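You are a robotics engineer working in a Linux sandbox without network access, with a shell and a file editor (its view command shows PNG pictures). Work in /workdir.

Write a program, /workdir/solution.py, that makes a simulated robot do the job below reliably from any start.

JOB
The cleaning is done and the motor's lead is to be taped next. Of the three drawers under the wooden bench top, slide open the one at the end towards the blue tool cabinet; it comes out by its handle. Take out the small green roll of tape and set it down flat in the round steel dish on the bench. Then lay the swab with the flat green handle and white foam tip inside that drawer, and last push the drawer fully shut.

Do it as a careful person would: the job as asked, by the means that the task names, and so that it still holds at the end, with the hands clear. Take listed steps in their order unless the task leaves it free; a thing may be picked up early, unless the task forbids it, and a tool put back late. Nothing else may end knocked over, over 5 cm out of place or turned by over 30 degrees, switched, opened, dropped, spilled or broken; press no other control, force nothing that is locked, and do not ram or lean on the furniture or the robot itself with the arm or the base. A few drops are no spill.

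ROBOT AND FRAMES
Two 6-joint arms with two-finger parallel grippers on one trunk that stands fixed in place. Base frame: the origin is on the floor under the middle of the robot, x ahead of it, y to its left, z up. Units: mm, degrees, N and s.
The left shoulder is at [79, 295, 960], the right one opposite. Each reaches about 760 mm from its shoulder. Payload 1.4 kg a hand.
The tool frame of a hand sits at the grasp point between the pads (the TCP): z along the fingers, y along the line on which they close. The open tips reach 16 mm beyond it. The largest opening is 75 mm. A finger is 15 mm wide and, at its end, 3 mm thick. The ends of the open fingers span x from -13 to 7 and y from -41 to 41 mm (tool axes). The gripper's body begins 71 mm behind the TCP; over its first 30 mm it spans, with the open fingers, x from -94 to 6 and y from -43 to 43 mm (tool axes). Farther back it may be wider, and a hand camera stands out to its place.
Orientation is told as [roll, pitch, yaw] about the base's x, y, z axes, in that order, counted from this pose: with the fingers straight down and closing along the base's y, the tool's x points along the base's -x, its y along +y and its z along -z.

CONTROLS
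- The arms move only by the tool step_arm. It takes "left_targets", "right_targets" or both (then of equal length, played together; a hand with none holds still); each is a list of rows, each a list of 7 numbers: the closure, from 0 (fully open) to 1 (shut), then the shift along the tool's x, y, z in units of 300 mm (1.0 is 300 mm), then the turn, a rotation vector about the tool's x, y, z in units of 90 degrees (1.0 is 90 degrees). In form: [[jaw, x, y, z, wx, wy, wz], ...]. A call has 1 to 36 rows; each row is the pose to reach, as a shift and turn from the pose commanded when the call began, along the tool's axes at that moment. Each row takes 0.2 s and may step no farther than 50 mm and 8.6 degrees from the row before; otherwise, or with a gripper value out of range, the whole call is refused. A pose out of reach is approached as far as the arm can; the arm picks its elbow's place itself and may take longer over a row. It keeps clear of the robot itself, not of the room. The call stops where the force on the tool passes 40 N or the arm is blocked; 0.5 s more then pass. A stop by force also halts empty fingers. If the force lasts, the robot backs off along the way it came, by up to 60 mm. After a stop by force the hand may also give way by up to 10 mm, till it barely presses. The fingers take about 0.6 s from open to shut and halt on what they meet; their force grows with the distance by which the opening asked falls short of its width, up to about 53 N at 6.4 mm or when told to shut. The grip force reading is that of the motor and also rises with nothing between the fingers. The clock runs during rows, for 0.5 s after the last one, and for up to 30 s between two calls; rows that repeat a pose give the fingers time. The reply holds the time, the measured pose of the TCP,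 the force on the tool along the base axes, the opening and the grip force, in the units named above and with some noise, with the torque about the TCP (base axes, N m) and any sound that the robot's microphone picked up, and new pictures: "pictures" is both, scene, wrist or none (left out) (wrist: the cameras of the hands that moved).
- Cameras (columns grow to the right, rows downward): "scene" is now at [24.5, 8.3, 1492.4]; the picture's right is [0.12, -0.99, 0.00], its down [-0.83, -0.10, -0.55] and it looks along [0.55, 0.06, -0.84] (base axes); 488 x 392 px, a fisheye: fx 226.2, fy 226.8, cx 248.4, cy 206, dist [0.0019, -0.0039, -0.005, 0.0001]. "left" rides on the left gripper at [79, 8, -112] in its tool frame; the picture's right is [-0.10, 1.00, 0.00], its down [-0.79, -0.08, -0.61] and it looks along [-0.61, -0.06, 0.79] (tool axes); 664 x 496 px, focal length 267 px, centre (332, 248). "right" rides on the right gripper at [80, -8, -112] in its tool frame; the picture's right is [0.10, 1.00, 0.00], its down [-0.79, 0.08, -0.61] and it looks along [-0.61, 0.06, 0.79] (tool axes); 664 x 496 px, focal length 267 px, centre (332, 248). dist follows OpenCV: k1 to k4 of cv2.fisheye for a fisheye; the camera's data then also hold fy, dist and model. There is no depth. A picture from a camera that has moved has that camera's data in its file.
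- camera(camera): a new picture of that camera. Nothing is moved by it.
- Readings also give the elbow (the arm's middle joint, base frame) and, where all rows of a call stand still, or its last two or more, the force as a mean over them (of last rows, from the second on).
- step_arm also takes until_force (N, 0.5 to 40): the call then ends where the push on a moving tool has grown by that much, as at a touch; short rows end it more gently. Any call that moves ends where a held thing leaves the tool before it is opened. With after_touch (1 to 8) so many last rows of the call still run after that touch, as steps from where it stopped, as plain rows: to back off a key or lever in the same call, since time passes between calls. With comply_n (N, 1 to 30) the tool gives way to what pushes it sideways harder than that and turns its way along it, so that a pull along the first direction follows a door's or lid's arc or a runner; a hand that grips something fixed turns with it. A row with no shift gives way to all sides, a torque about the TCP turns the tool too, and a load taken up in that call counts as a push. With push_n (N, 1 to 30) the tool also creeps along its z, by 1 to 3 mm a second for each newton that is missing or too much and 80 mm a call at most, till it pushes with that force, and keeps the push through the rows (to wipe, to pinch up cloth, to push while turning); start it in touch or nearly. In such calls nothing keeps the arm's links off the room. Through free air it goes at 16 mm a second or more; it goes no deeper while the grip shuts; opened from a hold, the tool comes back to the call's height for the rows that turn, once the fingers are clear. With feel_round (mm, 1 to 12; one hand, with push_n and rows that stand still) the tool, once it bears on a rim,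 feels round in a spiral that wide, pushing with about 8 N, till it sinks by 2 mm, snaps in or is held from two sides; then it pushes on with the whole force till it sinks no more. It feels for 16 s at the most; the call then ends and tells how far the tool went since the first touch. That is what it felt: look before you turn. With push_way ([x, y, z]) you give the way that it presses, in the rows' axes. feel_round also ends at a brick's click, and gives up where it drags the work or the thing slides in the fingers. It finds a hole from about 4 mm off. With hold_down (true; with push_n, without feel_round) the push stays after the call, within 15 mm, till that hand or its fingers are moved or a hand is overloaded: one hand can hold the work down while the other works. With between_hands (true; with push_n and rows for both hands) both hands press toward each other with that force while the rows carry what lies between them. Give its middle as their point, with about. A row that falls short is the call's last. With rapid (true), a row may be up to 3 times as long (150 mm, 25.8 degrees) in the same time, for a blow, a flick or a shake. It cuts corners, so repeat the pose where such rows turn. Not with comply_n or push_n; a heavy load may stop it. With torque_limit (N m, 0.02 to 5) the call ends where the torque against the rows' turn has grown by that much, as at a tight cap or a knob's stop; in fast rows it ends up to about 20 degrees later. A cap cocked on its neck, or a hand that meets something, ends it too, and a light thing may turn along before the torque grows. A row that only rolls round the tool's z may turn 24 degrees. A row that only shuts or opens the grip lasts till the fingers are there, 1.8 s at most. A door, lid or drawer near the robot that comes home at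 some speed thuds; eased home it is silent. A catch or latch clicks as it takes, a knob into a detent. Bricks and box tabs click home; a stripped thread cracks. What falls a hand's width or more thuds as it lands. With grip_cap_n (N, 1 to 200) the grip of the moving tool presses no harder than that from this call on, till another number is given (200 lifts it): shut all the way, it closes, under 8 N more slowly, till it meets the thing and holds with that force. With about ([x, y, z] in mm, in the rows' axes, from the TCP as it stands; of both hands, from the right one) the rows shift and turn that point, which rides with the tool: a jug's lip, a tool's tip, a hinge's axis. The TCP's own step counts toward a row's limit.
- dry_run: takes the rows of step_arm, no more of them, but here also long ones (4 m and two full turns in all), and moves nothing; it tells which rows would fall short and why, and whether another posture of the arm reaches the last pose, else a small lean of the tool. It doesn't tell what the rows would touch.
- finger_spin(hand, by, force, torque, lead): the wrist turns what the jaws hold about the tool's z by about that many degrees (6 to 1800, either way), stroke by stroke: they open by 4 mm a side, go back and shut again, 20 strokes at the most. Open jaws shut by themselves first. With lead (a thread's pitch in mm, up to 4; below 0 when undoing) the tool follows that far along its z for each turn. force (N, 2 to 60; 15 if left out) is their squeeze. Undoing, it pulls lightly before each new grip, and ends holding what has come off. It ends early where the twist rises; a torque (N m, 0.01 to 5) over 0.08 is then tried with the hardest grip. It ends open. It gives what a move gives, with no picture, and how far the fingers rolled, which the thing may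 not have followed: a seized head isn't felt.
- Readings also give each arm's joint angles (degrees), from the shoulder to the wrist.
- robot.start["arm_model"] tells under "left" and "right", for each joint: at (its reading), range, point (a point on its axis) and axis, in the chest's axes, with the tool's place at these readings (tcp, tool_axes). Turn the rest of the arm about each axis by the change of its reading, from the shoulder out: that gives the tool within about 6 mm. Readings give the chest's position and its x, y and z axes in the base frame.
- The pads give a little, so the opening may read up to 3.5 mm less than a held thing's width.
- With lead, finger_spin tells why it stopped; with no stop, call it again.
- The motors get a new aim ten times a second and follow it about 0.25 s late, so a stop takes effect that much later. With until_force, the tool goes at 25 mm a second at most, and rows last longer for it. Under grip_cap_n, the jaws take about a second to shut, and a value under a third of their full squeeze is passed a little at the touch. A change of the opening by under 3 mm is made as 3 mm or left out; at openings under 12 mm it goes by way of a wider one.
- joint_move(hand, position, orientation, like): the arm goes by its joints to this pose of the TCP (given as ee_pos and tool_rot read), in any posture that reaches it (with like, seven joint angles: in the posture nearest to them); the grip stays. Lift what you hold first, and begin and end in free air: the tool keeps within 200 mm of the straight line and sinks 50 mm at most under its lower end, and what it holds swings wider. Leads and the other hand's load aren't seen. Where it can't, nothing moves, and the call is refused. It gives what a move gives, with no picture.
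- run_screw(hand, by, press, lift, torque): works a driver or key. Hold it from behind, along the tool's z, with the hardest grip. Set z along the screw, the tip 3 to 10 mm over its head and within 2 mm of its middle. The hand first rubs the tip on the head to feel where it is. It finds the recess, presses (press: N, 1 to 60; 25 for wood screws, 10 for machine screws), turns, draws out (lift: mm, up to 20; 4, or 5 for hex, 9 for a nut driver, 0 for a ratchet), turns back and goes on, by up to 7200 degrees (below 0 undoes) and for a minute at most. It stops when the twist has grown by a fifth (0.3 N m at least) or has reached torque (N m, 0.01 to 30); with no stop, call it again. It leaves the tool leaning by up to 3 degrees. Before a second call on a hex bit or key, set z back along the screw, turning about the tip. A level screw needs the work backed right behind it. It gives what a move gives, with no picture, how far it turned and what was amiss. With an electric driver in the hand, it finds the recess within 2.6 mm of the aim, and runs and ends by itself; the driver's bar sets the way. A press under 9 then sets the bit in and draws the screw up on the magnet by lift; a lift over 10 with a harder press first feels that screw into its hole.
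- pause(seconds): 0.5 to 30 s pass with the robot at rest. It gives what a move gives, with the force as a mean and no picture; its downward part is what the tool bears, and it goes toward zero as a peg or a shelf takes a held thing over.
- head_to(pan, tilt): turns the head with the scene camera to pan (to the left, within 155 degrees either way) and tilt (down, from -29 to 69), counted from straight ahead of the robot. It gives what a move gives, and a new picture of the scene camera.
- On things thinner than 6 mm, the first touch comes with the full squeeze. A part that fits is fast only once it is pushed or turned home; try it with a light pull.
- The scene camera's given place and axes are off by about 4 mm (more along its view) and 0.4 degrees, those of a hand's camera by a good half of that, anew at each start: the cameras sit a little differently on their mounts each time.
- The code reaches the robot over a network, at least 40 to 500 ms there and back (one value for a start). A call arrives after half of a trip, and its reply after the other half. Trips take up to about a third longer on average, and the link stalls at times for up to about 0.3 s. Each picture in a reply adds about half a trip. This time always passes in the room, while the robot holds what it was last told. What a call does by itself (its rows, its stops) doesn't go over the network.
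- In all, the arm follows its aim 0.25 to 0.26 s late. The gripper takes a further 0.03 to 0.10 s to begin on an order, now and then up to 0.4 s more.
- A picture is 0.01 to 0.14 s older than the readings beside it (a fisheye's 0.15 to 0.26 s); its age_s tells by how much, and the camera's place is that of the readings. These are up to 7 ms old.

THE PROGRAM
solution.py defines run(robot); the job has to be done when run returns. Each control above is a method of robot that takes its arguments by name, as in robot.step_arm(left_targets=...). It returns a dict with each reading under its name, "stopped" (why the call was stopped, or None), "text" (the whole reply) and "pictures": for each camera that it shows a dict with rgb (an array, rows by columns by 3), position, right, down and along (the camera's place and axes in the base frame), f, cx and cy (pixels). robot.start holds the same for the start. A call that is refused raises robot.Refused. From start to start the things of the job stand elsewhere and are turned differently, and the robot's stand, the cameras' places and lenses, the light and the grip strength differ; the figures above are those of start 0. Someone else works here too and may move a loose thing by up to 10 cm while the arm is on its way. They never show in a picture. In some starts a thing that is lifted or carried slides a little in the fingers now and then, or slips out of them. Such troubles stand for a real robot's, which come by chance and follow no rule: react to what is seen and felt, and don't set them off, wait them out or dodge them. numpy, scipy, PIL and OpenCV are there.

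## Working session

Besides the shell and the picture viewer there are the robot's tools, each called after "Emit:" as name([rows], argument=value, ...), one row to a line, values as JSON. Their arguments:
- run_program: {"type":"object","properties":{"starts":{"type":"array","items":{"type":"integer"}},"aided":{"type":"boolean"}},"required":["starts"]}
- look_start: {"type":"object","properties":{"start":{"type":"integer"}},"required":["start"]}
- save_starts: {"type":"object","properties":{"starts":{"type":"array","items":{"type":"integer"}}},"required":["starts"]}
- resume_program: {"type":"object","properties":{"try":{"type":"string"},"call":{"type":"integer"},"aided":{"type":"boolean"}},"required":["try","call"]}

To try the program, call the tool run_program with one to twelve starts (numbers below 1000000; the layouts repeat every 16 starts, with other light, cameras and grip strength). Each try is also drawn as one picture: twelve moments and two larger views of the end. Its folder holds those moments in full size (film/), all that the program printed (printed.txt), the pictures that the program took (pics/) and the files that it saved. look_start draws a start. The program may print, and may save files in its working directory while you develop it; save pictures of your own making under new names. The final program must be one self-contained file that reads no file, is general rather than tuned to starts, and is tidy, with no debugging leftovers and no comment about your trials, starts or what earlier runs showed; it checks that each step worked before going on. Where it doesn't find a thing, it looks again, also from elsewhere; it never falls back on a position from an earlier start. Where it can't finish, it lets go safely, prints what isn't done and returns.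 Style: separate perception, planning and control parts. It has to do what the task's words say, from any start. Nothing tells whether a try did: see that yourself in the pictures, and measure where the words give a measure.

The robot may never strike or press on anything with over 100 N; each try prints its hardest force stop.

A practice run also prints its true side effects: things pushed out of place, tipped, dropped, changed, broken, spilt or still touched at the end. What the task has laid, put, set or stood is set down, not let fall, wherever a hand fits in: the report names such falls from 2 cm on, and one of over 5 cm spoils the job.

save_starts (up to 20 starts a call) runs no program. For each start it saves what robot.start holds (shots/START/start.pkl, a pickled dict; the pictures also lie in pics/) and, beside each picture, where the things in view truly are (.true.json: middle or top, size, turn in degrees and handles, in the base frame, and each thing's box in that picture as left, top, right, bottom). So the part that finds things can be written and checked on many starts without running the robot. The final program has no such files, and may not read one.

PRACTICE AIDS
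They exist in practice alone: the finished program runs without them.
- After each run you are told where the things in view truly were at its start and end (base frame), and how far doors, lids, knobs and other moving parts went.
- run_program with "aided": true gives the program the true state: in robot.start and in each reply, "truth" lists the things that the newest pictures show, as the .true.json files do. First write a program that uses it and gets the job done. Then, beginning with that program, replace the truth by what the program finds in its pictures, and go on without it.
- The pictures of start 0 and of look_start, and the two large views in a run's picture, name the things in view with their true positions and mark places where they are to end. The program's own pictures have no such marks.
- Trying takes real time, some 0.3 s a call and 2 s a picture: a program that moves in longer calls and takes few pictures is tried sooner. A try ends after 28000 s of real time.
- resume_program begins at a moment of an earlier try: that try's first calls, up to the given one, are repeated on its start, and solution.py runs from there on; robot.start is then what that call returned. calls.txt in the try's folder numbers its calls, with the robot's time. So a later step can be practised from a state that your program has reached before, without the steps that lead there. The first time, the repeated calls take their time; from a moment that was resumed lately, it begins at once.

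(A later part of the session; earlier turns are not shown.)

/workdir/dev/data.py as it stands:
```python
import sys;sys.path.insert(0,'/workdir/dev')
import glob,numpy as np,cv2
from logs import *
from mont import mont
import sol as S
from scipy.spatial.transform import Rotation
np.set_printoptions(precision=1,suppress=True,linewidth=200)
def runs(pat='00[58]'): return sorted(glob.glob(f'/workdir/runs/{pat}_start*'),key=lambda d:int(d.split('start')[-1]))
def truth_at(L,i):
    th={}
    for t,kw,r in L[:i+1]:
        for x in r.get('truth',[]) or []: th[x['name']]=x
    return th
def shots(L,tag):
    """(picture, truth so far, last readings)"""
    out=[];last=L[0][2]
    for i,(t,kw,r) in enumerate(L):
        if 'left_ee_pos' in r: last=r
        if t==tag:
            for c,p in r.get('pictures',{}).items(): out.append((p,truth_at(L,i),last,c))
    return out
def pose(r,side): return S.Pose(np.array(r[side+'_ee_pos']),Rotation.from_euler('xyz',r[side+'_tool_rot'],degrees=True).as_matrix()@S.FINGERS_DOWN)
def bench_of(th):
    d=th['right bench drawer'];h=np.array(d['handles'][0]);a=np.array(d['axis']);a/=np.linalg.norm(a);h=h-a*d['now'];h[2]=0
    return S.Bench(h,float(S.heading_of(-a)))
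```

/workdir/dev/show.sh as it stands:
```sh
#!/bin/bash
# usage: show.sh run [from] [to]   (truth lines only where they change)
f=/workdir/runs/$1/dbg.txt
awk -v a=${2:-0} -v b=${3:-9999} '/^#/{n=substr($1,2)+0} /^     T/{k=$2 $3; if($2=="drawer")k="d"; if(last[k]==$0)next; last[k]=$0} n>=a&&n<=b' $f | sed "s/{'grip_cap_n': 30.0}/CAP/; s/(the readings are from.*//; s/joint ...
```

```bash
cd /workdir; cat src/30_plan.py | head -c 29000
```

```text
# ======================================================================================
# Planning: clearances and paths
# ======================================================================================

TUCKED_RADIUS = 440.0


def tucked(azimuth):
    """A posture with the hand high and near its shoulder."""
    return np.array([azimuth, 8.0, 92.0, 76.0, 0.0, 0.0])


def parked(side, azimuth=130.0):
    return tucked(azimuth if side == "left" else -azimuth)


def box_distance(points, low, high):
    low, high = np.asarray(low, float), np.asarray(high, float)
    excess = np.abs(points - (low + high) / 2) - (high - low) / 2
    return np.linalg.norm(np.maximum(excess, 0), axis=-1) + np.minimum(excess.max(-1), 0)


def column_distance(sideways, above):
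    """Distance to an upright body, from the distances to its side and to its top."""
    return (np.hypot(np.maximum(sideways, 0), np.maximum(above, 0))
            + np.minimum(np.maximum(sideways, above), 0))


def radial_distance(points, centre):
    return np.hypot(points[..., 0] - centre[0], points[..., 1] - centre[1])


@dataclass(frozen=True)
class World:
    """What an arm has to keep clear of."""
    postures: dict
    bench: Bench = None
    opened: float = 0.0
    clutter: tuple = ()
    dish: np.ndarray = None
    mishaps: tuple = ()     # tool poses at which something went wrong

    def with_drawer_at(self, opened):
        shift = (self.opened - opened) * self.bench.inward
        return replace(self, opened=opened, clutter=(
            self.clutter[0], *(replace(patch, shift=shift) for patch in self.clutter[1:])))

    def mishap_costs(self, positions, axes):
        costs = np.zeros(positions.shape[:-1])
        for pose in self.mishaps:
            alike = np.einsum("...ij,ij->...", axes, pose.axes) > 1 + 2 * np.cos(np.radians(20.0))
            costs += 20.0 * (alike & (np.linalg.norm(positions - pose.position, axis=-1) < 40.0))
        return costs

    def furniture_distance(self, points, working=False):
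        """Distance to the bench and its drawers. What works may touch the handle and the surfaces."""
        sink = 39.0 if working else 0.0
        local = self.bench.to_bench(points)
        left, right = self.bench.span
        front = DRAWER_FRONT - self.opened
        back = BENCH_EDGE + BENCH_DEPTH
        boxes = [([left, BENCH_EDGE, BENCH_UNDERSIDE], [right, back, BENCH_TOP - sink]),
                 ([left + 20, DRAWER_FRONT, 0], [right - 20, back, BENCH_UNDERSIDE]),
                 ([left, BENCH_CLEAR_DEPTH, 0], [right, back, 1300])]
        bars = [(-self.bench.end * DRAWER_PITCH * k, 0.0) for k in (1, 2)]
        bars += [] if working else [(0.0, -self.opened)]
        boxes += [([u - HANDLE_HALF - 6, v - 6, HANDLE_Z - 6],
                   [u + HANDLE_HALF + 6, v + DRAWER_FRONT, HANDLE_Z + 6]) for u, v in bars]
        if self.opened > 0:
            outer, inner, low = DRAWER_HALF, DRAWER_INNER_HALF, DRAWER_BOTTOM
            boxes += [([-outer, front, low], [outer, front + DRAWER_PANEL, DRAWER_RIM]),
                      ([-outer, front, low], [-inner, DRAWER_FRONT, DRAWER_RIM]),
                      ([inner, front, low], [outer, DRAWER_FRONT, DRAWER_RIM]),
                      ([-outer, front, low], [outer, DRAWER_FRONT, DRAWER_FLOOR - sink])]
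        return np.min([box_distance(local, *box) for box in boxes], 0)

    def things_distance(self, points):
        distance = np.full(points.shape[:-1], np.inf)
        for patch in self.clutter:
            distance = np.minimum(distance, patch.distance(points))
        if self.dish is not None:
            rise = np.clip((points[..., 2] - BENCH_TOP) / DISH_HEIGHT, 0, 1)
            wall = DISH_FLOOR_RADIUS + rise * (DISH_RADIUS - DISH_FLOOR_RADIUS)
            distance = np.minimum(distance, column_distance(
                np.abs(radial_distance(points, self.dish) - wall) - 1,
                points[..., 2] - BENCH_TOP - DISH_HEIGHT))
        return distance

    def robot_distance(self, side, points):
        """Distance to the trunk and to the other arm."""
        other = SIDES[side == "left"]
        distances = [box_distance(points, *PLATE),
                     radial_distance(points, MAST_AT) - MAST_RADIUS,
                     column_distance(radial_distance(points, (0, 0)) - STAND_RADIUS,
                                     points[..., 2] - PLATE[0][2])]
        distances += [column_distance(radial_distance(points, base) - 50.0,
                                      np.abs(points[..., 2] - 930.0) - 70.0)
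                      for base in SHOULDER.values()]
        centres, radii = body_balls(other, self.postures[other])
        large = radii > 4.0
        centres, radii = centres[large], np.maximum(radii[large], 20.0)
        squares = ((points**2).sum(-1)[..., None] - 2 * points @ centres.T + (centres**2).sum(-1))
        distances.append((np.sqrt(np.maximum(squares, 0)) - radii - 10.0).min(-1))
        return np.min(distances, 0)

    def unseen_distance(self, side, points):
        """Distance to the rest of the room: away from the bench, an arm stays drawn in."""
        left, right = self.bench.span
        in_work_place = -box_distance(self.bench.to_bench(points), [left - 200, -650, 0],
                                      [right + 200, BENCH_DEPTH, 2500])
        return np.maximum(in_work_place, TUCKED_RADIUS - radial_distance(points, SHOULDER[side]))

    def clearances(self, side, postures, opening=FULL_OPENING, load=None, working=False):
        """Least distances of the arm, of the fingers and of a held thing to anything else."""
        joints, positions, axes = arm_frames(side, postures)
        links, link_radii = arm_balls(joints)
        hand, hand_radii = place_balls(hand_balls(side), positions, axes)
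        body = np.concatenate([links[:, 3:], hand], 1)
        body_radii = np.concatenate([link_radii[3:], hand_radii])
        far, far_radii = body[:, 10:], body_radii[10:]
        to_upper_arm = (np.linalg.norm(far[:, :, None] - links[:, None, :6], axis=-1)
                        - far_radii[:, None] - link_radii[:6]).min((1, 2))

        def least(points, radii, may_touch):
            distance = np.minimum(self.robot_distance(side, points), self.things_distance(points))
            if self.bench is not None:
                distance = np.min([distance, self.furniture_distance(points, may_touch),
                                   self.unseen_distance(side, points)], 0)
            return (distance - radii).min(1)

        arm = np.minimum(least(body, body_radii, False), to_upper_arm)
        fingers = least(*place_balls(finger_balls(opening), positions, axes), working)
        held = np.full(len(arm), np.inf)
        if load is not None:
            held = least(*place_balls(load, positions, axes), working)
        return arm, fingers, held


@dataclass(frozen=True)
class Router:
    """Finds clear ways for one arm."""
    world: World
    side: str
    opening: float = FULL_OPENING
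    load: np.ndarray = None
    margin: float = 32.0

    def clearance(self, postures):
        return np.min(self.world.clearances(self.side, postures, self.opening, self.load), 0)

    @staticmethod
    def between(start, end):
        count = int(np.abs(end - start).max() / 2.0) + 2
        return np.linspace(start, end, count)

    def is_clear(self, path, ends):
        """Whether a path keeps the margin; next to its ends it may be as tight as they are."""
        needed = np.full(len(path), self.margin)
        for posture, room in ends:
            away = np.abs(path - posture).max(1)
            needed = np.minimum(needed, room - 3.0 + 0.5 * away)
        return bool(np.all(self.clearance(path) >= needed))

    def straight(self, poses):
        """Postures along straight lines through poses, or None where one is out of reach."""
        parts = []
        for start, end in zip(poses, poses[1:]):
            distance, angle = start.gap(end)
            count = int(max(distance / 10.0, angle / 2.0)) + 2
            postures, room = solve_postures(self.side, *start.towards(end, np.linspace(0, 1, count)))
            tightest = room[1:-1].min(initial=np.inf)
            if tightest < min(6.0, *room[[0, -1]]) - 0.5 or np.abs(np.diff(postures, axis=0)).max() > 20:
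                return None
            parts.append(postures)
        return np.vstack(parts)

    def direct(self, start, goal, ends):
        """A clear path that is straight for the tool or for the joints, perhaps higher up, or None."""
        first, last = pose_at(self.side, start), pose_at(self.side, goal)
        level = max(first.position[2], last.position[2])
        for lift in (None, 0.0, 50.0, 120.0):
            raised = [] if lift is None else [
                pose.shifted(UP * (level + lift - pose.position[2])) for pose in (first, last)]
            if all(room_at(self.side, pose) > 6.0 for pose in raised):
                path = self.straight([first, *raised, last])
                if path is not None and self.is_clear(path, ends):
                    return path
            corners = bounded([start, *(bounded(posture_for(self.side, pose), 32.0) for pose in raised), goal])
            path = np.vstack([self.between(a, b) for a, b in zip(corners, corners[1:])])
            if self.is_clear(path, ends):
                return path
        return None

    def route(self, start, goal):
        """A clear path of postures: direct, by way of a tucked posture, or on a detour."""
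        ends = [(posture, self.clearance(posture)[0]) for posture in (start, goal)]
        for stops in ([], [tucked(goal[0])], [tucked(start[0])]):
            corners = [start, *stops, goal]
            legs = [self.direct(a, b, ends) for a, b in zip(corners, corners[1:])]
            if all(leg is not None for leg in legs):
                return np.vstack(legs)
        return self.detour(start, goal, ends)

    def detour(self, start, goal, ends):
        """Grows a tree from each end until they meet, then cuts the corners."""
        random = np.random.default_rng(0)
        low = np.maximum(np.minimum(start, goal) - 50, POSTURE_MIN + 4)
        high = np.minimum(np.maximum(start, goal) + 50, POSTURE_MAX - 4)
        low[2] = max(low[2], 25.0)
        trees = [[[start]], [[goal]]]

        def nearest(tree, posture):
            return min(tree, key=lambda branch: np.linalg.norm(branch[-1] - posture))

        def joins(a, b):
            return self.is_clear(self.between(a, b), ends)

        for count in range(900):
            grown, other = trees[count % 2], trees[1 - count % 2]
            aim = random.uniform(low, high)
            branch = nearest(grown, aim)
            step = branch[-1] + unit(aim - branch[-1]) * random.uniform(8.0, 45.0)
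            step = bounded(np.clip(step, low, high))
            if not joins(branch[-1], step):
                continue
            grown.append(branch + [step])
            opposite = nearest(other, step)
            if joins(step, opposite[-1]):
                corners = branch + [step] + opposite[::-1]
                return self.shortened(corners[::-1] if count % 2 else corners, joins, random)
        return None

    def shortened(self, corners, joins, random):
        path = np.vstack([self.between(a, b) for a, b in zip(corners, corners[1:])])
        for _ in range(60):
            i, j = np.sort(random.integers(0, len(path), 2))
            if j - i > 2 and joins(path[i], path[j]):
                path = np.vstack([path[:i], self.between(path[i], path[j]), path[j + 1:]])
        return path


# ======================================================================================
# Planning: the drawer
# ======================================================================================

HANDLE_OPENING, HANDLE_DEPTH, HANDLE_BACK_OFF, HANDLE_LOOK = 44.0, 4.0, 40.0, 70.0
TRAVELS, FULL_TRAVEL = (310.0, 290.0, 270.0, 250.0, 230.0), 328.0


def look_distance(opened):
    """How far from the handle a hand looks at it; an open drawer leaves less room."""
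    return np.interp(opened, (0.0, 200.0), (HANDLE_LOOK, HANDLE_BACK_OFF))


@dataclass(frozen=True)
class Stroke:
    """A grip on the handle, told for the shut drawer, and how far out it is to leave the drawer."""
    side: str
    shut: Pose
    goal: float

    def pose(self, bench, opened):
        return self.shut.shifted(-opened * bench.inward)


def stroke_scores(world, side, positions, axes, goal):
    """The least room and clearance of grips on the handle, as they come, slide and leave."""
    stops = [(opened, 0.0) for opened in np.linspace(world.opened, goal, 5)]
    stops += [(opened, look_distance(opened)) for opened in (world.opened, goal)]
    score = np.full(len(axes), np.inf)
    for opened, back in stops:
        moved = positions - opened * world.bench.inward - back * axes[:, :, 2]
        postures, room = solve_postures(side, moved, axes)
        live = (room > 5.0) & (score > 0)
        score[~live] = -1.0
        if live.any():
            arm, fingers, _ = replace(world, opened=opened).clearances(
                side, postures[live], HANDLE_OPENING, working=True)
            score[live] = np.min([score[live], room[live], arm - 14.0, 5.0 * fingers], 0)
    return score


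def clears_stand(bench, opened):
    front = np.linspace(-1, 1, 9)[:, None] * [DRAWER_HALF, 0, 0] + [0, DRAWER_FRONT - opened, 0]
    return radial_distance(bench.to_base(front), (0, 0)).min() > STAND_RADIUS + 40


def plan_stroke(world, goals):
    """A grip on the handle that goes with the drawer to one of the goals, the farther the better."""
    bench = world.bench
    tilt, roll, swing = np.array(list(product(range(35, 80, 5), (-90, 90), range(-50, 51, 10))), float).T
    axes = tool_axes(bench.heading, tilt) @ turn("z", roll) @ turn("y", swing)
    positions = bench.handle(0.0) + HANDLE_DEPTH * axes[:, :, 2]
    along_bar = axes @ CAMERA_AXIS @ bench.axes[:, 0]
    flaws = (0.1 * np.abs(swing) + 0.3 * np.abs(tilt - 60) + 20.0 * along_bar**2
             + world.mishap_costs(positions, axes))
    best = (-np.inf, None)
    for side, goal in product(SIDES, (goal for goal in goals if clears_stand(bench, goal))):
        score = stroke_scores(world, side, positions, axes, goal)
        beyond = positions + (18.0 - min(world.opened, goal)) * bench.inward - 12.0 * UP
        spare = solve_postures(side, beyond, axes)[1]
        merit = (np.minimum(score, 20.0) + (1.5 if goal else 3.0) * np.minimum(spare, 5.0)
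                 + 0.25 * abs(goal - world.opened) - flaws)
        merit = np.where(score > 0, merit, -np.inf)
        index = merit.argmax()
        if merit[index] > best[0]:
            best = merit[index], Stroke(side, Pose(positions[index], axes[index]), goal)
    if best[1] is None:
        raise Setback("no arm can slide the drawer")
    return best[1]


# ======================================================================================
# Planning: taking things and setting them down
# ======================================================================================
# The tool comes straight down on a place, with its fingers closing on a level line. A
# thing keeps its angle to the tool, so it is set down at about the tilt it was taken at.

TILTS = np.arange(-30.0, 66.0, 5.0)
HEADINGS = np.arange(0.0, 360.0, 15.0)
STRAIGHT_RISE, HOVERS = 35.0, (70.0, 90.0, 110.0, 130.0)
REACH_BANDS = (0.0, 400.0, 480.0, 540.0, 590.0, 630.0, 680.0)
RELEASE_GAP = 7.0      # by which the fingers part to let go
REST_COST, AWKWARD_COST = 12.0, 60.0


def tightness(room, ample):
    """A cost that sets in below an ample room and grows ever faster towards none."""
    return 18.0 * np.maximum(1 - room / ample, 0)**2


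def share_in_sight(world, marks, positions, axes, least, most):
    """How much of the marks a hand's camera sees past the drawer's walls, between angles to the fingers."""
    camera = (positions + axes @ CAMERA_AT)[:, None]
    sight_lines = marks - camera
    local = sight_lines @ axes
    angle = np.degrees(np.arctan2(-local[..., 0], local[..., 2]))
    at_rim = np.clip((DRAWER_RIM - camera[..., 2]) / np.minimum(sight_lines[..., 2], -1.0), 0, 1)
    u, v, z = np.moveaxis(world.bench.to_bench(camera + at_rim[..., None] * sight_lines), -1, 0)
    past_walls = ((np.abs(u) < DRAWER_INNER_HALF - 4.0) & (v < BENCH_EDGE)
                  & (v > DRAWER_FRONT + DRAWER_PANEL + 4.0 - world.opened))
    return ((angle > least) & (angle < most) & (past_walls | (z > BENCH_TOP))).mean(1)


@dataclass(frozen=True)
class Station:
    """Where an arm takes a thing or sets it down, and the shifts to its first and last look before."""
    side: str
    tool: Pose
    tilt: float
    place: np.ndarray
    hover: np.ndarray
    peek: np.ndarray
    is_goal: bool
    cost: float         # of all that is still to come for the thing


class Stations:
    """The cost of working at each of some places and headings, by arm, place and tilt."""

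    def __init__(self, world, thing, places, headings, costs=0.0, margin=None, landmark=None, banks=0.0):
        """With a margin, which is wanted round the thing, they are its goal; else it is taken there."""
        self.world, self.thing, self.margin = world, thing, margin
        self.is_goal = margin is not None
        self.marks = landmark if self.is_goal else thing.marks
        self.opening = thing.width + RELEASE_GAP if self.is_goal else thing.opening
        self.places = np.broadcast_to(places, (len(headings), 3))
        self.headings = headings
        self.axes = tool_axes(headings[:, None], TILTS, np.reshape(banks, (-1, 1)))
        self.positions = self.places[:, None] - self.axes @ thing.gripped_at
        surface = self.places[:, 2:] - thing.rest
        self.positions[..., 2] += np.maximum(surface + 1.0 - self.lowest(finger_balls(self.opening)), 0)
        shortfall = np.maximum(surface + 2.0 - self.lowest(hand_balls("left")), 0)
        self.positions[..., 2] += shortfall
        self.cost, self.hover = map(np.array, zip(*(self.rate(side) for side in SIDES)))
        self.cost += np.reshape(costs, (-1, 1)) + 0.06 * shortfall**2
        self.cost += world.mishap_costs(self.positions, self.axes)
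        self.cost[:, (TILTS < thing.least_tilt) | (shortfall > (30.0 if self.is_goal else 2.0))] = np.inf

    def lowest(self, balls):
        return (self.axes[..., 2, :] @ balls[:, :3].T - balls[:, 3]).min(-1) + self.positions[..., 2]

    def rise(self, indices, height):
        """Shifts from tool poses to above them; on the bench top the hand also draws back."""
        on_top = self.places[indices // len(TILTS), 2:] > BENCH_TOP
        ahead = self.axes.reshape(-1, 3, 3)[indices, :, 2] * [1, 1, 0]
        return height * UP - 0.7 * max(height - STRAIGHT_RISE, 0) * on_top * ahead

    def rate(self, side):
        positions, axes = self.positions.reshape(-1, 3), self.axes.reshape(-1, 3, 3)
        postures, room = solve_postures(side, positions, axes)
        cost = (tightness(room, 24.0) + 0.06 * np.abs(np.tile(TILTS, len(self.places)))
                + 0.015 * np.abs(postures[:, 4:]).sum(1))
        hover = np.zeros(len(cost))
        live = np.flatnonzero(room > 3.0)
        for height in (0.0, STRAIGHT_RISE, *HOVERS):
            if not len(live):
                break
            rise = self.rise(live, height)
            postures, room = solve_postures(side, positions[live] + rise, axes[live])
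            working = height <= STRAIGHT_RISE
            arm, fingers, _ = self.world.clearances(side, postures, self.opening, working=working)
            held = self.held_clearance(live, rise, working)
            clear = (room > 1.0) & (arm > 1.0) & (fingers > -3.0) & (held > -3.0)
            if working:
                cost[live] += (tightness(arm, 26.0) + tightness(fingers + 3.0, 26.0 if self.marks is None else 13.0)
                               + 0.5 * np.maximum((self.margin or 0.0) - held, 0))
            if height == STRAIGHT_RISE and not self.is_goal:
                cost[live] += 25.0 * np.maximum(0.9 - self.share_seen(live, rise), 0)
            ready = clear & (not working) & (np.min([arm, fingers, held], 0) > 22.0)
            ready[ready] = self.share_seen(live[ready], rise[ready]) >= (0.5 if self.is_goal else 0.8)
            hover[live[ready]] = height
            live = live[clear & ~ready]
        shape = self.positions.shape[:2]
        return np.where(hover > 0, cost + 0.02 * hover, np.inf).reshape(shape), hover.reshape(shape)

    def spread(self, points, indices):
        """Points of the thing at the places of these tool poses."""
        place = indices // len(TILTS)
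        return self.places[place, None] + points @ np.swapaxes(turn("z", self.headings[place]), 1, 2)

    def held_clearance(self, indices, rise, working):
        if not self.is_goal:
            return np.full(len(indices), np.inf)
        points = self.spread(self.thing.balls[:, :3], indices) + rise[:, None]
        distance = np.minimum(self.world.furniture_distance(points, working),
                              self.world.things_distance(points))
        return (distance - self.thing.balls[:, 3]).min(1)

    def share_seen(self, indices, rise):
        """How much of the marks the hand's camera sees; at the goal, the load hides the farther part."""
        if self.marks is None or not len(indices):
            return np.ones(len(indices))
        return share_in_sight(self.world, self.spread(self.marks, indices),
                              self.positions.reshape(-1, 3)[indices] + rise,
                              self.axes.reshape(-1, 3, 3)[indices], -2.0, 21.0 if self.is_goal else 50.0)

    def cheapest(self, surcharge):
        """The station that costs least, with a surcharge by arm, place and tilt."""
        total = self.cost + surcharge
        side, place, tilt = np.unravel_index(total.argmin(), total.shape)
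        index = np.array([place * len(TILTS) + tilt])
        hover = self.rise(index, self.hover[side, place, tilt])[0]
        peeks = np.outer(np.arange(self.thing.headroom, hover[2], 8.0), UP)
        peek = next((rise for rise in peeks if self.share_seen(index, rise)[0] > 0.85), hover)
        tool = Pose(self.positions[place, tilt], self.axes[place, tilt])
        return Station(SIDES[side], tool, TILTS[tilt], self.places[place], hover, peek,
                       self.is_goal, total.min())


def taking_stations(world, thing, pose):
    """A long thing may be gripped off its middle, or askew: the pads turn it straight."""
    if thing.is_round:
        return Stations(world, thing, pose.position, HEADINGS)
    along, askew, about = np.array(list(product(range(-45, 46, 15), range(-36, 37, 12), (0, 180))), float).T
    return Stations(world, thing, pose.position + np.outer(along, pose.axes[:, 0]),
                    heading_of(pose.axes[:, 0]) + askew + about, 0.02 * askew**2 + 0.4 * np.abs(along) + 30.0 * (along > 20))


def dish_stations(world):
    """In the middle of the dish if it can be, else nearer to the robot."""
    nearer, headings = np.array(list(product((0.0, 5.0, 10.0), HEADINGS))).T
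    shoulder = min(SHOULDER.values(), key=lambda base: radial_distance(base, world.dish))
    places = (world.dish + np.outer(nearer, direction(heading_of(shoulder - world.dish)))
              + (DISH_FLOOR + TAPE.rest) * UP)
    rim = circle(DISH_RADIUS, DISH_HEIGHT - DISH_FLOOR - TAPE.rest, 16)
    return Stations(world, TAPE, places, headings, 0.3 * nearer, margin=5.0, landmark=rim)


def drawer_floor(world, thing, step):
    """A grid of places for a thing on the part of the drawer's floor that is pulled out."""
    front = DRAWER_FRONT + DRAWER_PANEL - world.opened
    grid = product(np.arange(-160.0, 161.0, step), np.arange(front + 48, -30.0, step))
    return world.bench.to_base(np.reshape([(u, v, DRAWER_FLOOR + thing.rest) for u, v in grid], (-1, 3)))


def free_space(world, thing, places, headings):
    points = places[:, None] + thing.balls[:, :3] @ np.swapaxes(turn("z", headings), 1, 2)
    distance = np.minimum(world.furniture_distance(points, True), world.things_distance(points))
    return (distance - thing.balls[:, 3]).min(1)


def drawer_stations(world, thing):
    """On the freest parts of the drawer's floor, at each of some distances from each shoulder."""
    grid = drawer_floor(world, thing, 15.0)
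    places = np.repeat(grid, len(HEADINGS) // 2, 0)
    headings = np.tile(HEADINGS[HEADINGS < 180], len(grid)) + world.bench.heading
    free = np.minimum(free_space(world, thing, places, headings), 36.0)
    merit = free + np.random.default_rng(0).uniform(0, 10, len(free))
    best = set()
    for base, (near, far) in product(SHOULDER.values(), zip(REACH_BANDS, REACH_BANDS[1:])):
        reach = radial_distance(places, base)
        band = np.flatnonzero((free > 3.0) & (reach >= near) & (reach < far))
        best.update(band[np.argsort(-merit[band])[:16]])
    best, about, banks = np.array(list(product(best, (0, 180), (0, -30, 30))), int).reshape(-1, 3).T
    return Stations(world, thing, places[best], headings[best] + about, 0.25 * np.abs(banks),
                    margin=36.0, banks=banks)


def resting_places(world, thing):
    """Free places in sight on the bench top, near each arm and near both; for the tape also in the drawer."""
    left, right = world.bench.span
    grid = product(np.arange(left + 75, right - 74, 45.0), np.arange(BENCH_EDGE + 46, 340.0, 45.0))
    on_top = world.bench.to_base([(u, v, BENCH_TOP + thing.rest) for u, v in grid])
    surfaces = [(on_top[world.clutter[0].is_in_sight(on_top, 70.0)], 7, 25.0)]
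    surfaces += [(drawer_floor(world, thing, 12.0), 2, 9.0)] if thing.is_round else []
    chosen = []
    for places, count, margin in surfaces:
        free = np.min([free_space(world, thing, places, np.full(len(places), heading))
                       for heading in (0.0, 45.0, 90.0, 135.0)], 0)
        places = places[free > margin]
        reaches = [radial_distance(places, base) for base in SHOULDER.values()]
        for miss in (*(np.abs(reach - 450.0) for reach in reaches), np.maximum(*reaches)):
            chosen += list(places[np.argsort(miss)[:count]])
    return np.unique(np.reshape(chosen, (-1, 3)), axis=0)


class Itinerary:
    """How a thing gets to its goal: with one grip if that does well, else by way of rests,
    where another grip or the other arm takes over."""

    def __init__(self, world, thing):
        world = replace(world, postures={side: parked(side) for side in SIDES})
        self.world, self.thing = world, thing
        goal = dish_stations(world) if thing is TAPE else drawer_stations(world, thing)
        self.ends = [(goal, np.zeros((len(goal.places), 1)))]

    def slant_costs(self, taken_at):
        """By the tool's tilt at taking and at setting down."""
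        slant = np.abs(np.subtract.outer(taken_at, TILTS)) / self.thing.most_slant
        return np.where(slant <= 1.0, 14.0 * slant**2, np.inf)

    def costs_in_hand(self):
        """The cost still to come, by the arm that holds the thing and the tilt it was taken at."""
        setting = np.min([(stations.cost + onward).min(1) for stations, onward in self.ends], 0)
        return (self.slant_costs(TILTS) + setting[:, None, :]).min(2)

    def add_rests(self):
        places, count = resting_places(self.world, self.thing), len(HEADINGS)
        if len(self.ends) > 1 or not len(places):
            return
        rests = Stations(self.world, self.thing, np.repeat(places, count, 0), np.tile(HEADINGS, len(places)))
        alike = count if self.thing.is_round else 2
        for _ in range(2):
            taking = (rests.cost + self.costs_in_hand()[:, None]).min((0, 2)).reshape(len(places), alike, -1)
            onward = np.broadcast_to(taking.min(1, keepdims=True), taking.shape)
            self.ends[1:] = [(rests, REST_COST + onward.reshape(-1, 1))]

    def settle(self, choose):
        station = choose()
        if station.cost > REST_COST + 22.0:
            self.add_rests()
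            station = choose()
        return station if np.isfinite(station.cost) else None

    def taking(self, pose):
        """The station at which to take the thing where it lies, or None."""
        takes = taking_stations(self.world, self.thing, pose)
        return self.settle(lambda: takes.cheapest(self.costs_in_hand()[:, None]))

    def setting(self, side, taken_at):
        """The station at which to set the thing down, or None."""
        surcharge = np.where(np.array(SIDES) == side, 0, np.inf)[:, None, None] + self.slant_costs(taken_at)
        return self.settle(lambda: min((stations.cheapest(surcharge + onward) for stations, onward in self.ends),
                                       key=lambda station: station.cost))


def plan_access(world, thing, pose, station):
    """A stroke after which a thing in the drawer is clearly easier to take than at the station, or None."""
    least, stroke = station.cost - 5.0 if station else np.inf, None
    if pose.po
```

```bash
cd /workdir; for s in 144:74 148:72 153:102 159:78; do r=${s%:*}; n=${s#*:}; echo "=== $r"; dev/show.sh 024_start$r 0 $((n+8)) | grep -E "  T |LOCATED|SETBACK|SEEN" | tail -14; done; echo; dev/show.sh 024_start119 | grep -vE "^#|fit|  T " | cut -c1-150
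```

```text
=== 144
     T tape [689.0 348.0 855.0] 113.0 8
     T tape [685.0 347.0 823.0] 112.0 7
     T tape [688.0 346.0 817.0] 112.0 8
     T tape [692.0 346.0 818.0] 112.0 9
     T tape [696.0 346.0 818.0] 112.0 10
     T tape [698.0 346.0 819.0] 112.0 10
     T tape [698.0 345.0 813.0] 111.0 0
     T dish [692.0 347.0 813.0] 125.0 0
LOCATED swab [439.8 449.9 806. ] -29.46 [693.4 346.2 800. ]
SEEN swab [437.2 440.4 803.4] -30.01 [ 3.  -0.  -1.7]
     T swab [458.0 362.0 806.0] -34.0 1
SETBACK the swab is not where it was
LOCATED swab [457.6 369.3 806. ] -29.46 [693.2 346.2 800. ]
SEEN swab [458.4 363.7 804. ] -33.46 [ 1.4  1.1 -1.9]
=== 148
     T tape [723.0 474.0 905.0] -27.0 19
     T tape [738.0 481.0 858.0] -26.0 19
     T tape [738.0 482.0 858.0] -26.0 19
     T tape [739.0 481.0 822.0] -26.0 18
     T tape [747.0 483.0 824.0] -27.0 21
     T tape [746.0 484.0 823.0] -26.0 20
     T tape [745.0 483.0 823.0] -26.0 20
     T tape [747.0 484.0 813.0] -26.0 0
LOCATED swab [711.5 211.8 806. ] 34.85 [743.6 480.4 800. ]
SEEN swab [703.9 209.5 812.7] 34.77 [-2.2 -1.9 -0.2]
     T swab [711.0 302.0 806.0] 38.0 1
SETBACK the swab is not where it was
LOCATED swab [715.1 306.9 806. ] 39.85 [743.8 480.5 800. ]
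SEEN swab [712.8 298.3 811. ] 39.54 [ 1.3 -0.1 -1.1]
=== 153
     T tape [720.0 170.0 823.0] -45.0 3
     T tape [721.0 169.0 815.0] -45.0 4
     T tape [724.0 169.0 816.0] -45.0 4
     T tape [730.0 167.0 817.0] -45.0 6
     T tape [731.0 167.0 817.0] -45.0 7
     T dish [726.0 167.0 813.0] 41.0 0
     T tape [731.0 168.0 813.0] -44.0 0
LOCATED swab [526.8 238.  806. ] 150.31 [725.8 166.1 800. ]
SEEN swab [526.  237.8 809.4] 149.17 [-2.5 -2.1 -0.6]
     T swab [568.0 171.0 806.0] 157.0 1
     T swab [577.0 156.0 806.0] 157.0 1
SETBACK the swab is not where it was
LOCATED swab [580.  156.6 806. ] 155.31 [725.4 165.9 800. ]
SEEN swab [574.  145.4 812.3] 155.18 [ 2.9 -4.8 -1.9]
=== 159
     T tape [410.0 -148.0 893.0] -16.0 3
     T tape [401.0 -154.0 844.0] -16.0 5
     T tape [401.0 -154.0 824.0] -16.0 5
     T tape [399.0 -155.0 815.0] -16.0 5
     T tape [400.0 -155.0 812.0] -16.0 4
     T tape [399.0 -155.0 810.0] -16.0 1
     T tape [399.0 -155.0 809.0] -16.0 0
LOCATED tape [ 394.9 -161.2  809.5] 0.0 [ 745.  -113.9  800. ]
SEEN tape [ 398.9 -147.7  816.2] 0.0 [ 0.1 -2.9  1.2]
SEEN tape [ 413.2 -140.2  799.7] -1.26 [-1.2 -0.6  1.1]
SEEN tape [ 397.4 -147.6  813.7] -0.29 [-0.  -2.5  1.1]
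SETBACK the tape is not where it was
LOCATED tape [ 394.8 -161.2  809.5] 0.0 [ 744.9 -113.8  800. ]
SEEN tape [ 396.7 -149.3  815.8] -0.0 [ 2.6 -2.2  1.4]

CAMERAS {'left': array([-1.3 -1.1  1.4]) 'right': array([-0.   0.5  2.1])}
DECOYS [array([468.8 826.3 809.5])]
STROKE left 310.0
HANDLE [-11.3 -14.6  -0.7] [-2.2  0.5 -0.8]
OPENED 292.51
LOCATED tape [ 643.6 -139.1  677. ] 0.0 [693.4 367.4 800. ]
STROKE right 328.0
HANDLE [-6.6 -4.1  0.6] [2.  2.5 0.8]
OPENED 331.76
LOCATED tape [ 614.1 -167.5  677. ] 0.0 [694.5 367.1 800. ]
TAKE right t35.0 h-45 [ 609.3 -162.7  684.1] hov[  0.   0. 110.] peek34 goal=False q=[ 19.5  80.3  43.9  39.  -31.2  59.7]
SEEN tape [ 613.3 -174.   671.2] -0.0 [-0.7  3.7 -1.4]
SEEN tape [ 616.5 -177.6  672. ] 0.0 [-0.2  3.9 -1.5]
OFFSET 1.09 [ 2.  -5.8  8.4]
PUT right t35.0 h30 [595.2 -11.8 684.1] hov[ 0.  0. 90.] peek34 goal=False q=[28.1 78.1 51.1 15.8  1.1 -1.5]
LOWERED -0.04
OPENED 333.76
LOCATED tape [606.4  -0.9 677. ] 0.0 [694.5 367.1 800. ]
TAKE right t35.0 h30 [600.5  -4.3 684.1] hov[ 0.  0. 90.] peek34 goal=False q=[28.5 81.  44.9 19.1  0.8 -1.2]
SEEN tape [608.2 -18.9 672.3] -0.0 [ 1.1  2.6 -3. ]
SEEN tape [608.7 -17.1 671.9] -0.0 [ 1.6  3.8 -2.8]
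OFFSET 1.19 [8.2 0.7 4.2]
PUT right t35.0 h-60 [521.5 -98.6 684.1] hov[  0.   0. 110.] peek34 goal=False q=[ 30.3  74.4  55.5  50.3 -35.   90.4]
LOWERED 4.54
OPENED 333.76
LOCATED tape [541.5 -98.7 677. ] 0.0 [694.6 367.  800. ]
TAKE left t35.0 h-60 [538.1 -92.9 684.1] hov[ 0.  0. 70.] peek34 goal=False q=[-37.3  84.9  36.4  25.9 -12.8  18.9]
SEEN tape [ 542.2 -104.3  680.8] 0.0 [-2.2  1.1  0.1]
SEEN tape [ 540.9 -108.1  681. ] 0.0 [-2.   1.3 -0.4]
OFFSET -1.11 [ 2.5 -4.5  5.5]
PUT left t40.0 h15 [687.5 365.1 818.1] hov[-15.2  -4.1  70. ] peek70 goal=True q=[ 4.7 66.4 45.4 28.7  6.6 -7.9]
DISH (array([ 7.1  0.6 11.3]) array([  1.1 -11.7  14.9])) (array([692.1 357.2 800.6]) array([-1.3 -0.6 -1.3]))
DISH (array([ 6.7  0.7 11.2]) array([ -0.3 -10.9  14. ])) (array([691.9 358.8 799.9]) array([-1.1 -0.7 -1.1]))
LOWERED 1.87
   LYING [ 5.3  3.3 13. ] 0.96
OPENED 333.76
LOCATED swab [576.6 436.4 806. ] -124.0 [694.4 366.2 800. ]
TAKE left t20.0 h56 [574.5 433.3 817.2] hov[-4.7 -6.9 70. ] peek27 goal=False q=[ 13.4  60.7  49.7  54.6  13.4 -40.8]
SEEN swab [579.9 412.9 806.8] -120.53 [ 2.7  3.4 -1. ]
SEEN swab [575.1 416.2 806.4] -121.19 [ 1.9  2.9 -0.5]
SEEN swab [576.2 417.8 806.5] -120.97 [ 3.1  5.3 -0.5]
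OFFSET 1.12 [ 2.9 -0.1 12.1]
PUT left t20.0 h-104 [586.5 -62.3 688.5] hov[ 0.  0. 70.] peek27 goal=True q=[-36.1  81.3  46.4  17.6  -8.   70.8]
LOWERED 8.38
OPENED 331.76
LOCATED swab [599.8 -58.7 673.5] 71.0 [694.3 366.2 800. ]
HANDLE [-8.  -7.2  3.3] [-3.1  1.  -0.6]
HANDLE [-4.1 -7.3 -0.8] [-2.2  0.4 -0.8]
SHUT 1.42 True
CPU 115.69
```

```bash
cd /workdir; dev/show.sh 024_start159 55 100; sed -n '/^def plan_access/,$p' src/30_plan.py; cat dev/vp.py
```

```text
#55 t=130.6 r n=1 p=[398.2 -150.2 814.5] F=[2.4 1.9 4.5] o=59.7 g=27.4   
     T tape [399.0 -155.0 810.0] -16.0 1
#56 t=131.5 r n=1 p=[397.7 -150.4 814.3] F=[-5.1 -1.8 6.5] o=59.7 g=26.9   
#57 t=132.4 r n=1 p=[398.2 -149.9 813.5] F=[3.7 1.3 9.7] o=59.7 g=27.5   
LOWERED -5.21
#58 t=133.5 r n=2 p=[396.7 -150.0 815.5] F=[-5.3 -2.7 0.7] o=59.7 g=27.2   
#59 t=135.0 r n=3 p=[398.4 -150.5 816.1] F=[4.6 2.3 1.2] o=72.5 g=0.0 CAP  
     T tape [399.0 -155.0 809.0] -16.0 0
#60 t=136.5 r n=4 p=[401.5 -148.9 852.1] F=[3.2 0.2 -1.6] o=72.5 g=0.0   
#61 t=138.0 r n=4 p=[408.7 -145.6 902.7] F=[-4.3 -2.3 -2.9] o=72.5 g=0.0   
#62 t=146.4 r n=26 p=[-56.4 -568.5 1015.3] F=[0.4 -0.7 1.5] o=72.5 g=0.1   
#63 t=147.7 r n=3 p=[-122.8 -519.4 1006.8] F=[-1.8 -3.5 2.7] o=72.5 g=0.0   
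#64 head_to {'pan': 0.8049873805427008 'tilt': 55.0} 
OPENED 303.83
LOCATED tape [ 394.9 -161.2  809.5] 0.0 [ 745.  -113.9  800. ]
TAKE right t50.0 h30 [ 387.8 -165.3  815. ] hov[-16.3  -9.4  70. ] peek34 goal=False q=[ 19.4  10.8 151.7 -32.1   8.1  -6.9]
#65 t=162.9 r n=24 p=[404.0 -255.2 900.4] F=[3.3 0.4 -0.8] o=72.5 g=0.1   
#66 t=164.2 r n=3 p=[378.8 -174.1 894.7] F=[5.5 0.6 -0.1] o=72.5 g=0.1   
#67 pause t=166.1 [-122.7 518.1 1004.2] [0.4 -0.9 -0.4] [378.7 -174.0 894.6] [4.3 -0.7 0.1]
#68 camera {'camera': 'right'} 
   fit tape_outline 0.37 0.62 [ 0.  -0.8  0.3  0.5  0.8 -0.6  0.   0.   0. ]
SEEN tape [ 398.9 -147.7  816.2] 0.0 [ 0.1 -2.9  1.2]
#69 t=170.1 r n=2 p=[375.4 -159.9 890.0] F=[-1.6 -0.6 1.6] o=72.5 g=0.1   
#70 t=171.3 r n=3 p=[390.1 -152.8 854.7] F=[-1.4 -0.4 1.7] o=72.5 g=0.0   
#71 pause t=173.2 [-122.7 518.1 1004.2] [0.7 0.2 -0.1] [390.0 -152.7 854.4] [-1.0 -0.8 1.7]
#72 camera {'camera': 'right'} 
   fit tape_outline 0.32 0.48 [ 0.2  0.6 -0.   0.5  0.3  0.2  0.   0.   0. ]
   fit tape_outline 0.46 0.68 [-0.7  1.1 -0.1  2.   1.1 -1.  -1.1  1.8  0. ]
SEEN tape [ 413.2 -140.2  799.7] -1.26 [-1.2 -0.6  1.1]
#73 t=177.9 r n=4 p=[409.4 -142.2 843.9] F=[-4.2 -1.6 -0.7] o=72.5 g=0.1   
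#74 pause t=179.8 [-122.7 518.1 1004.1] [0.8 -0.5 0.4] [409.5 -142.1 844.0] [-2.8 -1.6 -0.5]
#75 camera {'camera': 'right'} 
   fit tape_outline 0.27 0.39 [ 0.8 -1.3  0.1 -0.4 -0.   0.3  0.   0.   0. ]
   fit tape_outline 0.48 0.87 [ 0.6 -0.9  0.  -2.2 -1.   1.3  1.4 -1.8  0. ]
SEEN tape [ 397.4 -147.6  813.7] -0.29 [-0.  -2.5  1.1]
#76 t=184.5 r n=4 p=[389.7 -153.4 855.3] F=[4.3 2.3 -1.9] o=72.5 g=0.1   
#77 pause t=186.4 [-122.7 518.0 1004.1] [0.3 -0.8 -0.1] [389.6 -153.5 855.2] [2.8 2.6 -1.8]
#78 camera {'camera': 'right'} 
   fit tape_outline 0.24 0.36 [-0.1 -0.1 -0.2  0.6  0.3  0.5  0.   0.   0. ]
   fit tape_outline 0.39 0.59 [-0.5  0.8  0.   1.6  1.  -0.6 -1.2  1.9  0. ]
SETBACK the tape is not where it was
#79 t=191.0 r n=4 p=[376.8 -160.0 897.8] F=[-0.9 -1.5 -3.8] o=72.5 g=0.1   
#80 t=196.8 r n=25 p=[-61.2 -569.7 985.8] F=[0.9 1.0 -2.6] o=72.5 g=0.0   
#81 t=198.1 r n=3 p=[-120.2 -517.6 1001.9] F=[1.6 2.3 -2.3] o=72.5 g=0.1   
#82 head_to {'pan': 0.8049873805427008 'tilt': 55.0} 
OPENED 303.83
LOCATED tape [ 394.8 -161.2  809.5] 0.0 [ 744.9 -113.8  800. ]
TAKE right t50.0 h0 [ 386.6 -161.2  815. ] hov[-18.8   0.   70. ] peek34 goal=False q=[ 31.4  12.  148.4 -25.9 -23.5  21.4]
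#83 t=214.0 r n=27 p=[371.1 -157.0 894.5] F=[2.7 1.0 -0.7] o=72.5 g=0.0   
#84 pause t=215.9 [-122.8 518.0 1004.0] [0.2 -1.0 0.6] [371.1 -156.9 894.4] [2.2 1.2 -0.1]
#85 camera {'camera': 'right'} 
   fit tape_outline 0.62 0.88 [ 0.7 -0.6  0.4  0.1  0.6 -0.4  0.   0.   0. ]
SEEN tape [ 396.7 -149.3  815.8] -0.0 [ 2.6 -2.2  1.4]
#86 t=219.7 r n=1 p=[367.4 -147.5 890.2] F=[1.3 0.7 2.7] o=72.5 g=0.0   
#87 t=220.9 r n=3 p=[384.6 -152.1 849.9] F=[-4.0 -0.5 1.9] o=72.5 g=0.1   
#88 t=222.0 r n=2 p=[391.5 -147.6 861.0] F=[0.9 -0.6 -2.6] o=72.5 g=0.2   
#89 t=223.3 r n=2 p=[385.7 -150.2 853.2] F=[-1.3 -2.1 2.7] o=72.5 g=0.1   
#90 t=224.2 r n=1 p=[390.2 -149.1 856.8] F=[-2.7 -1.7 -0.9] o=72.5 g=0.1   
#91 pause t=226.1 [-122.8 518.0 1004.0] [0.4 0.4 -0.1] [390.4 -149.1 856.8] [-2.8 -1.5 0.2]
#92 camera {'camera': 'right'} 
   fit tape_outline 0.53 0.8 [ 0.1  0.  -0.1  0.  -0.   0.1  0.   0.   0. ]
SEEN tape [ 397.1 -150.3  816.1] -0.0 [ 2.7 -2.2  1.2]
#93 t=229.0 r n=2 p=[387.3 -150.9 848.2] F=[-1.2 -2.1 1.7] o=72.5 g=0.1   
#94 t=229.9 r n=1 p=[386.8 -151.8 838.9] F=[0.2 -0.5 1.9] o=72.5 g=0.0   
#95 t=230.8 r n=1 p=[387.5 -151.2 829.3] F=[-0.5 0.5 2.6] o=72.5 g=0.1   
#96 t=231.7 r n=1 p=[388.5 -150.9 822.5] F=[-0.5 -0.3 4.5] o=72.5 g=0.0   
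#97 t=232.6 r n=1 p=[389.1 -151.2 822.0] F=[-5.9 -0.4 10.1] o=72.5 g=0.1   
OFFSET 0.41 [-0.4  0.9  9.9]
#98 t=233.4 r n=1 p=[389.1 -150.8 823.1] F=[-0.4 0.6 0.2] o=72.5 g=0.1   
#99 t=235.3 r n=3 p=[389.2 -150.9 823.3] F=[1.6 0.1 0.8] o=59.4 g=26.8 CAP  
     T tape [400.0 -157.0 810.0] -15.0 0
#100 t=236.6 r n=3 p=[390.2 -149.7 860.1] F=[0.3 -0.1 -3.0] o=59.4 g=26.5   
     T tape [400.0 -155.0 846.0] -15.0 1
def plan_access(world, thing, pose, station):
    """A stroke after which a thing in the drawer is clearly easier to take than at the station, or None."""
    least, stroke = station.cost - 5.0 if station else np.inf, None
    if pose.position[2] > DRAWER_RIM or least < AWKWARD_COST:
        return None
    for goal in (FULL_TRAVEL, max(world.opened - 35.0, min(TRAVELS))):
        moved = pose.shifted((world.opened - goal) * world.bench.inward)
        other = abs(goal - world.opened) > 10.0 and Itinerary(world.with_drawer_at(goal), thing).taking(moved)
        if other and other.cost < least:
            with suppress(Setback):
                stroke, least = plan_stroke(world, [goal]), other.cost
    return stroke


def within_reach(side, tool, slack=0.0):
    """The pose drawn back by at most the slack, and then tilted further, until the arm reaches it."""
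    back = direction(heading_of(SHOULDER[side] - tool.position))
    for more in np.arange(0.0, 20.0):
        drawn = min(2.0 * more, slack)
        pose = Pose(tool.position + drawn * back,
                    rotation_matrix((more - drawn / 2.0) * np.cross(UP, back)) @ tool.axes)
        if room_at(side, pose) > 3.0:
            return pose
    return tool


def first_look(world, station, thing, pose):
    """A posture at or near a station's hover in which the thing lies well inside the hand's picture."""
    back, up, nod = np.array(list(product((0, 20, 40, 60), (0, 25, 50), (0, 10, 20))), float).T
    heading = heading_of(station.tool.axes[:, 1]) - 90.0
    positions = station.tool.position + station.hover - np.outer(back, direction(heading)) + np.outer(up, UP)
    axes = tool_axes(heading, station.tilt - nod)
    postures, room = solve_postures(station.side, positions, axes)
    clear = (room > 6.0) & (np.min(world.clearances(station.side, postures, thing.opening), 0) > 22.0)
    seen = share_in_sight(world, pose.place(thing.marks), positions, axes, 6.0, 45.0)
    cost = 0.03 * (back + up) + 0.08 * nod - 10.0 * seen
    return postures[np.where(clear | (back + up + nod == 0), cost, np.inf).argmin()]


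def taking_pose(station, planned, sighting):
    """The station's tool pose, carried over from the thing's planned pose to where it is sighted."""
    spin = sighting.pose.axes @ planned.axes.T
    return within_reach(station.side, Pose(
        sighting.pose.position + spin @ (station.tool.position - planned.position),
        sighting.skew @ spin @ station.tool.axes))


def straightened(pose, station):
    """The pose of a thing once the pads have turned it straight about the station's place."""
    spin = turn("z", wrap(heading_of(station.tool.axes[:, 1]) - heading_of(pose.axes[:, 1]), 180.0))
    return Pose(station.place + spin @ (pose.position - station.place), spin @ pose.axes)


def setting_pose(station, thing, hold, shift, skew, slack):
    """The tool pose at which a held thing just meets the surface at the station's place, as shifted."""
    axes = station.tool.axes
    lowest = (Pose(np.zeros(3), axes).place(hold.place(thing.balls[:, :3]))[:, 2] - thing.balls[:, 3]).min()
    position = station.place - axes @ hold.position
    position[2] = max(station.place[2] - thing.rest - lowest, station.tool.position[2])
    return within_reach(station.side, Pose(position + shift, skew @ axes), slack)


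def above_dish(station, aim):
    """The pose over the aim in which the tape clears the rim and the camera still looks down on it."""
    camera = station.tool.place(CAMERA_AT)[2] - BENCH_TOP
    rise = max(DISH_HEIGHT + 12.0, DISH_HEIGHT + 30.0 - camera)
    return within_reach(station.side, aim.shifted(rise * UP), 6.0)


def plan_lookout(world, place):
    """An arm and a posture in which its camera looks at a place from well above it."""
    choices = np.array(list(product(HEADINGS, (20.0, 35.0, 50.0), (0.0, 70.0, 140.0), (900.0, 980.0))))
    heading, tilt, back, height = choices.T
    axes = tool_axes(heading, tilt)
    positions = place * [1, 1, 0] - back[:, None] * direction(heading) + np.outer(height, UP)
    sight_lines = np.einsum("ni,nij->nj", place - positions, axes) - CAMERA_AT
    off_centre = np.abs(np.degrees(np.arctan2(-sight_lines[:, 0], sight_lines[:, 2])) - 15.0)
    best = (np.inf, None)
    for side in SIDES:
        postures, room = solve_postures(side, positions, axes)
        clear = (room > 15.0) & (np.min(world.clearances(side, postures), 0) > 35.0)
        cost = np.where(clear, off_centre + 0.05 * back + 0.05 * np.abs(postures[:, 5]), np.inf)
        if cost.min() < best[0]:
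            best = cost.min(), (side, postures[cost.argmin()])
    return best[1]
"""usage: vp.py run:n ...  -> v.png montage of the pictures of these calls"""
from data import *
ims=[]
for a in sys.argv[1:]:
    d,ns=a.split(':');L=log('/workdir/runs/'+d)
    for n in ns.split(','):
        for t,kw,r in L:
            if kw.get('n')==int(n):
                for p in r['pictures'].values():
                    im=cv2.resize((255*(bgr(p)/255.)**.8).astype(np.uint8),(664,496));cv2.putText(im,f'{d}#{n}',(5,20),0,0.6,(0,255,255));ims.append(im)
mont(ims,min(3,len(ims)),'/workdir/v.png',1.0 if len(ims)<3 else .9)
```

```bash
cd /workdir/dev; OMP_NUM_THREADS=1 python3 vp.py 024_start159:68,72,75,78,85,92
```

```text
(no output)
```

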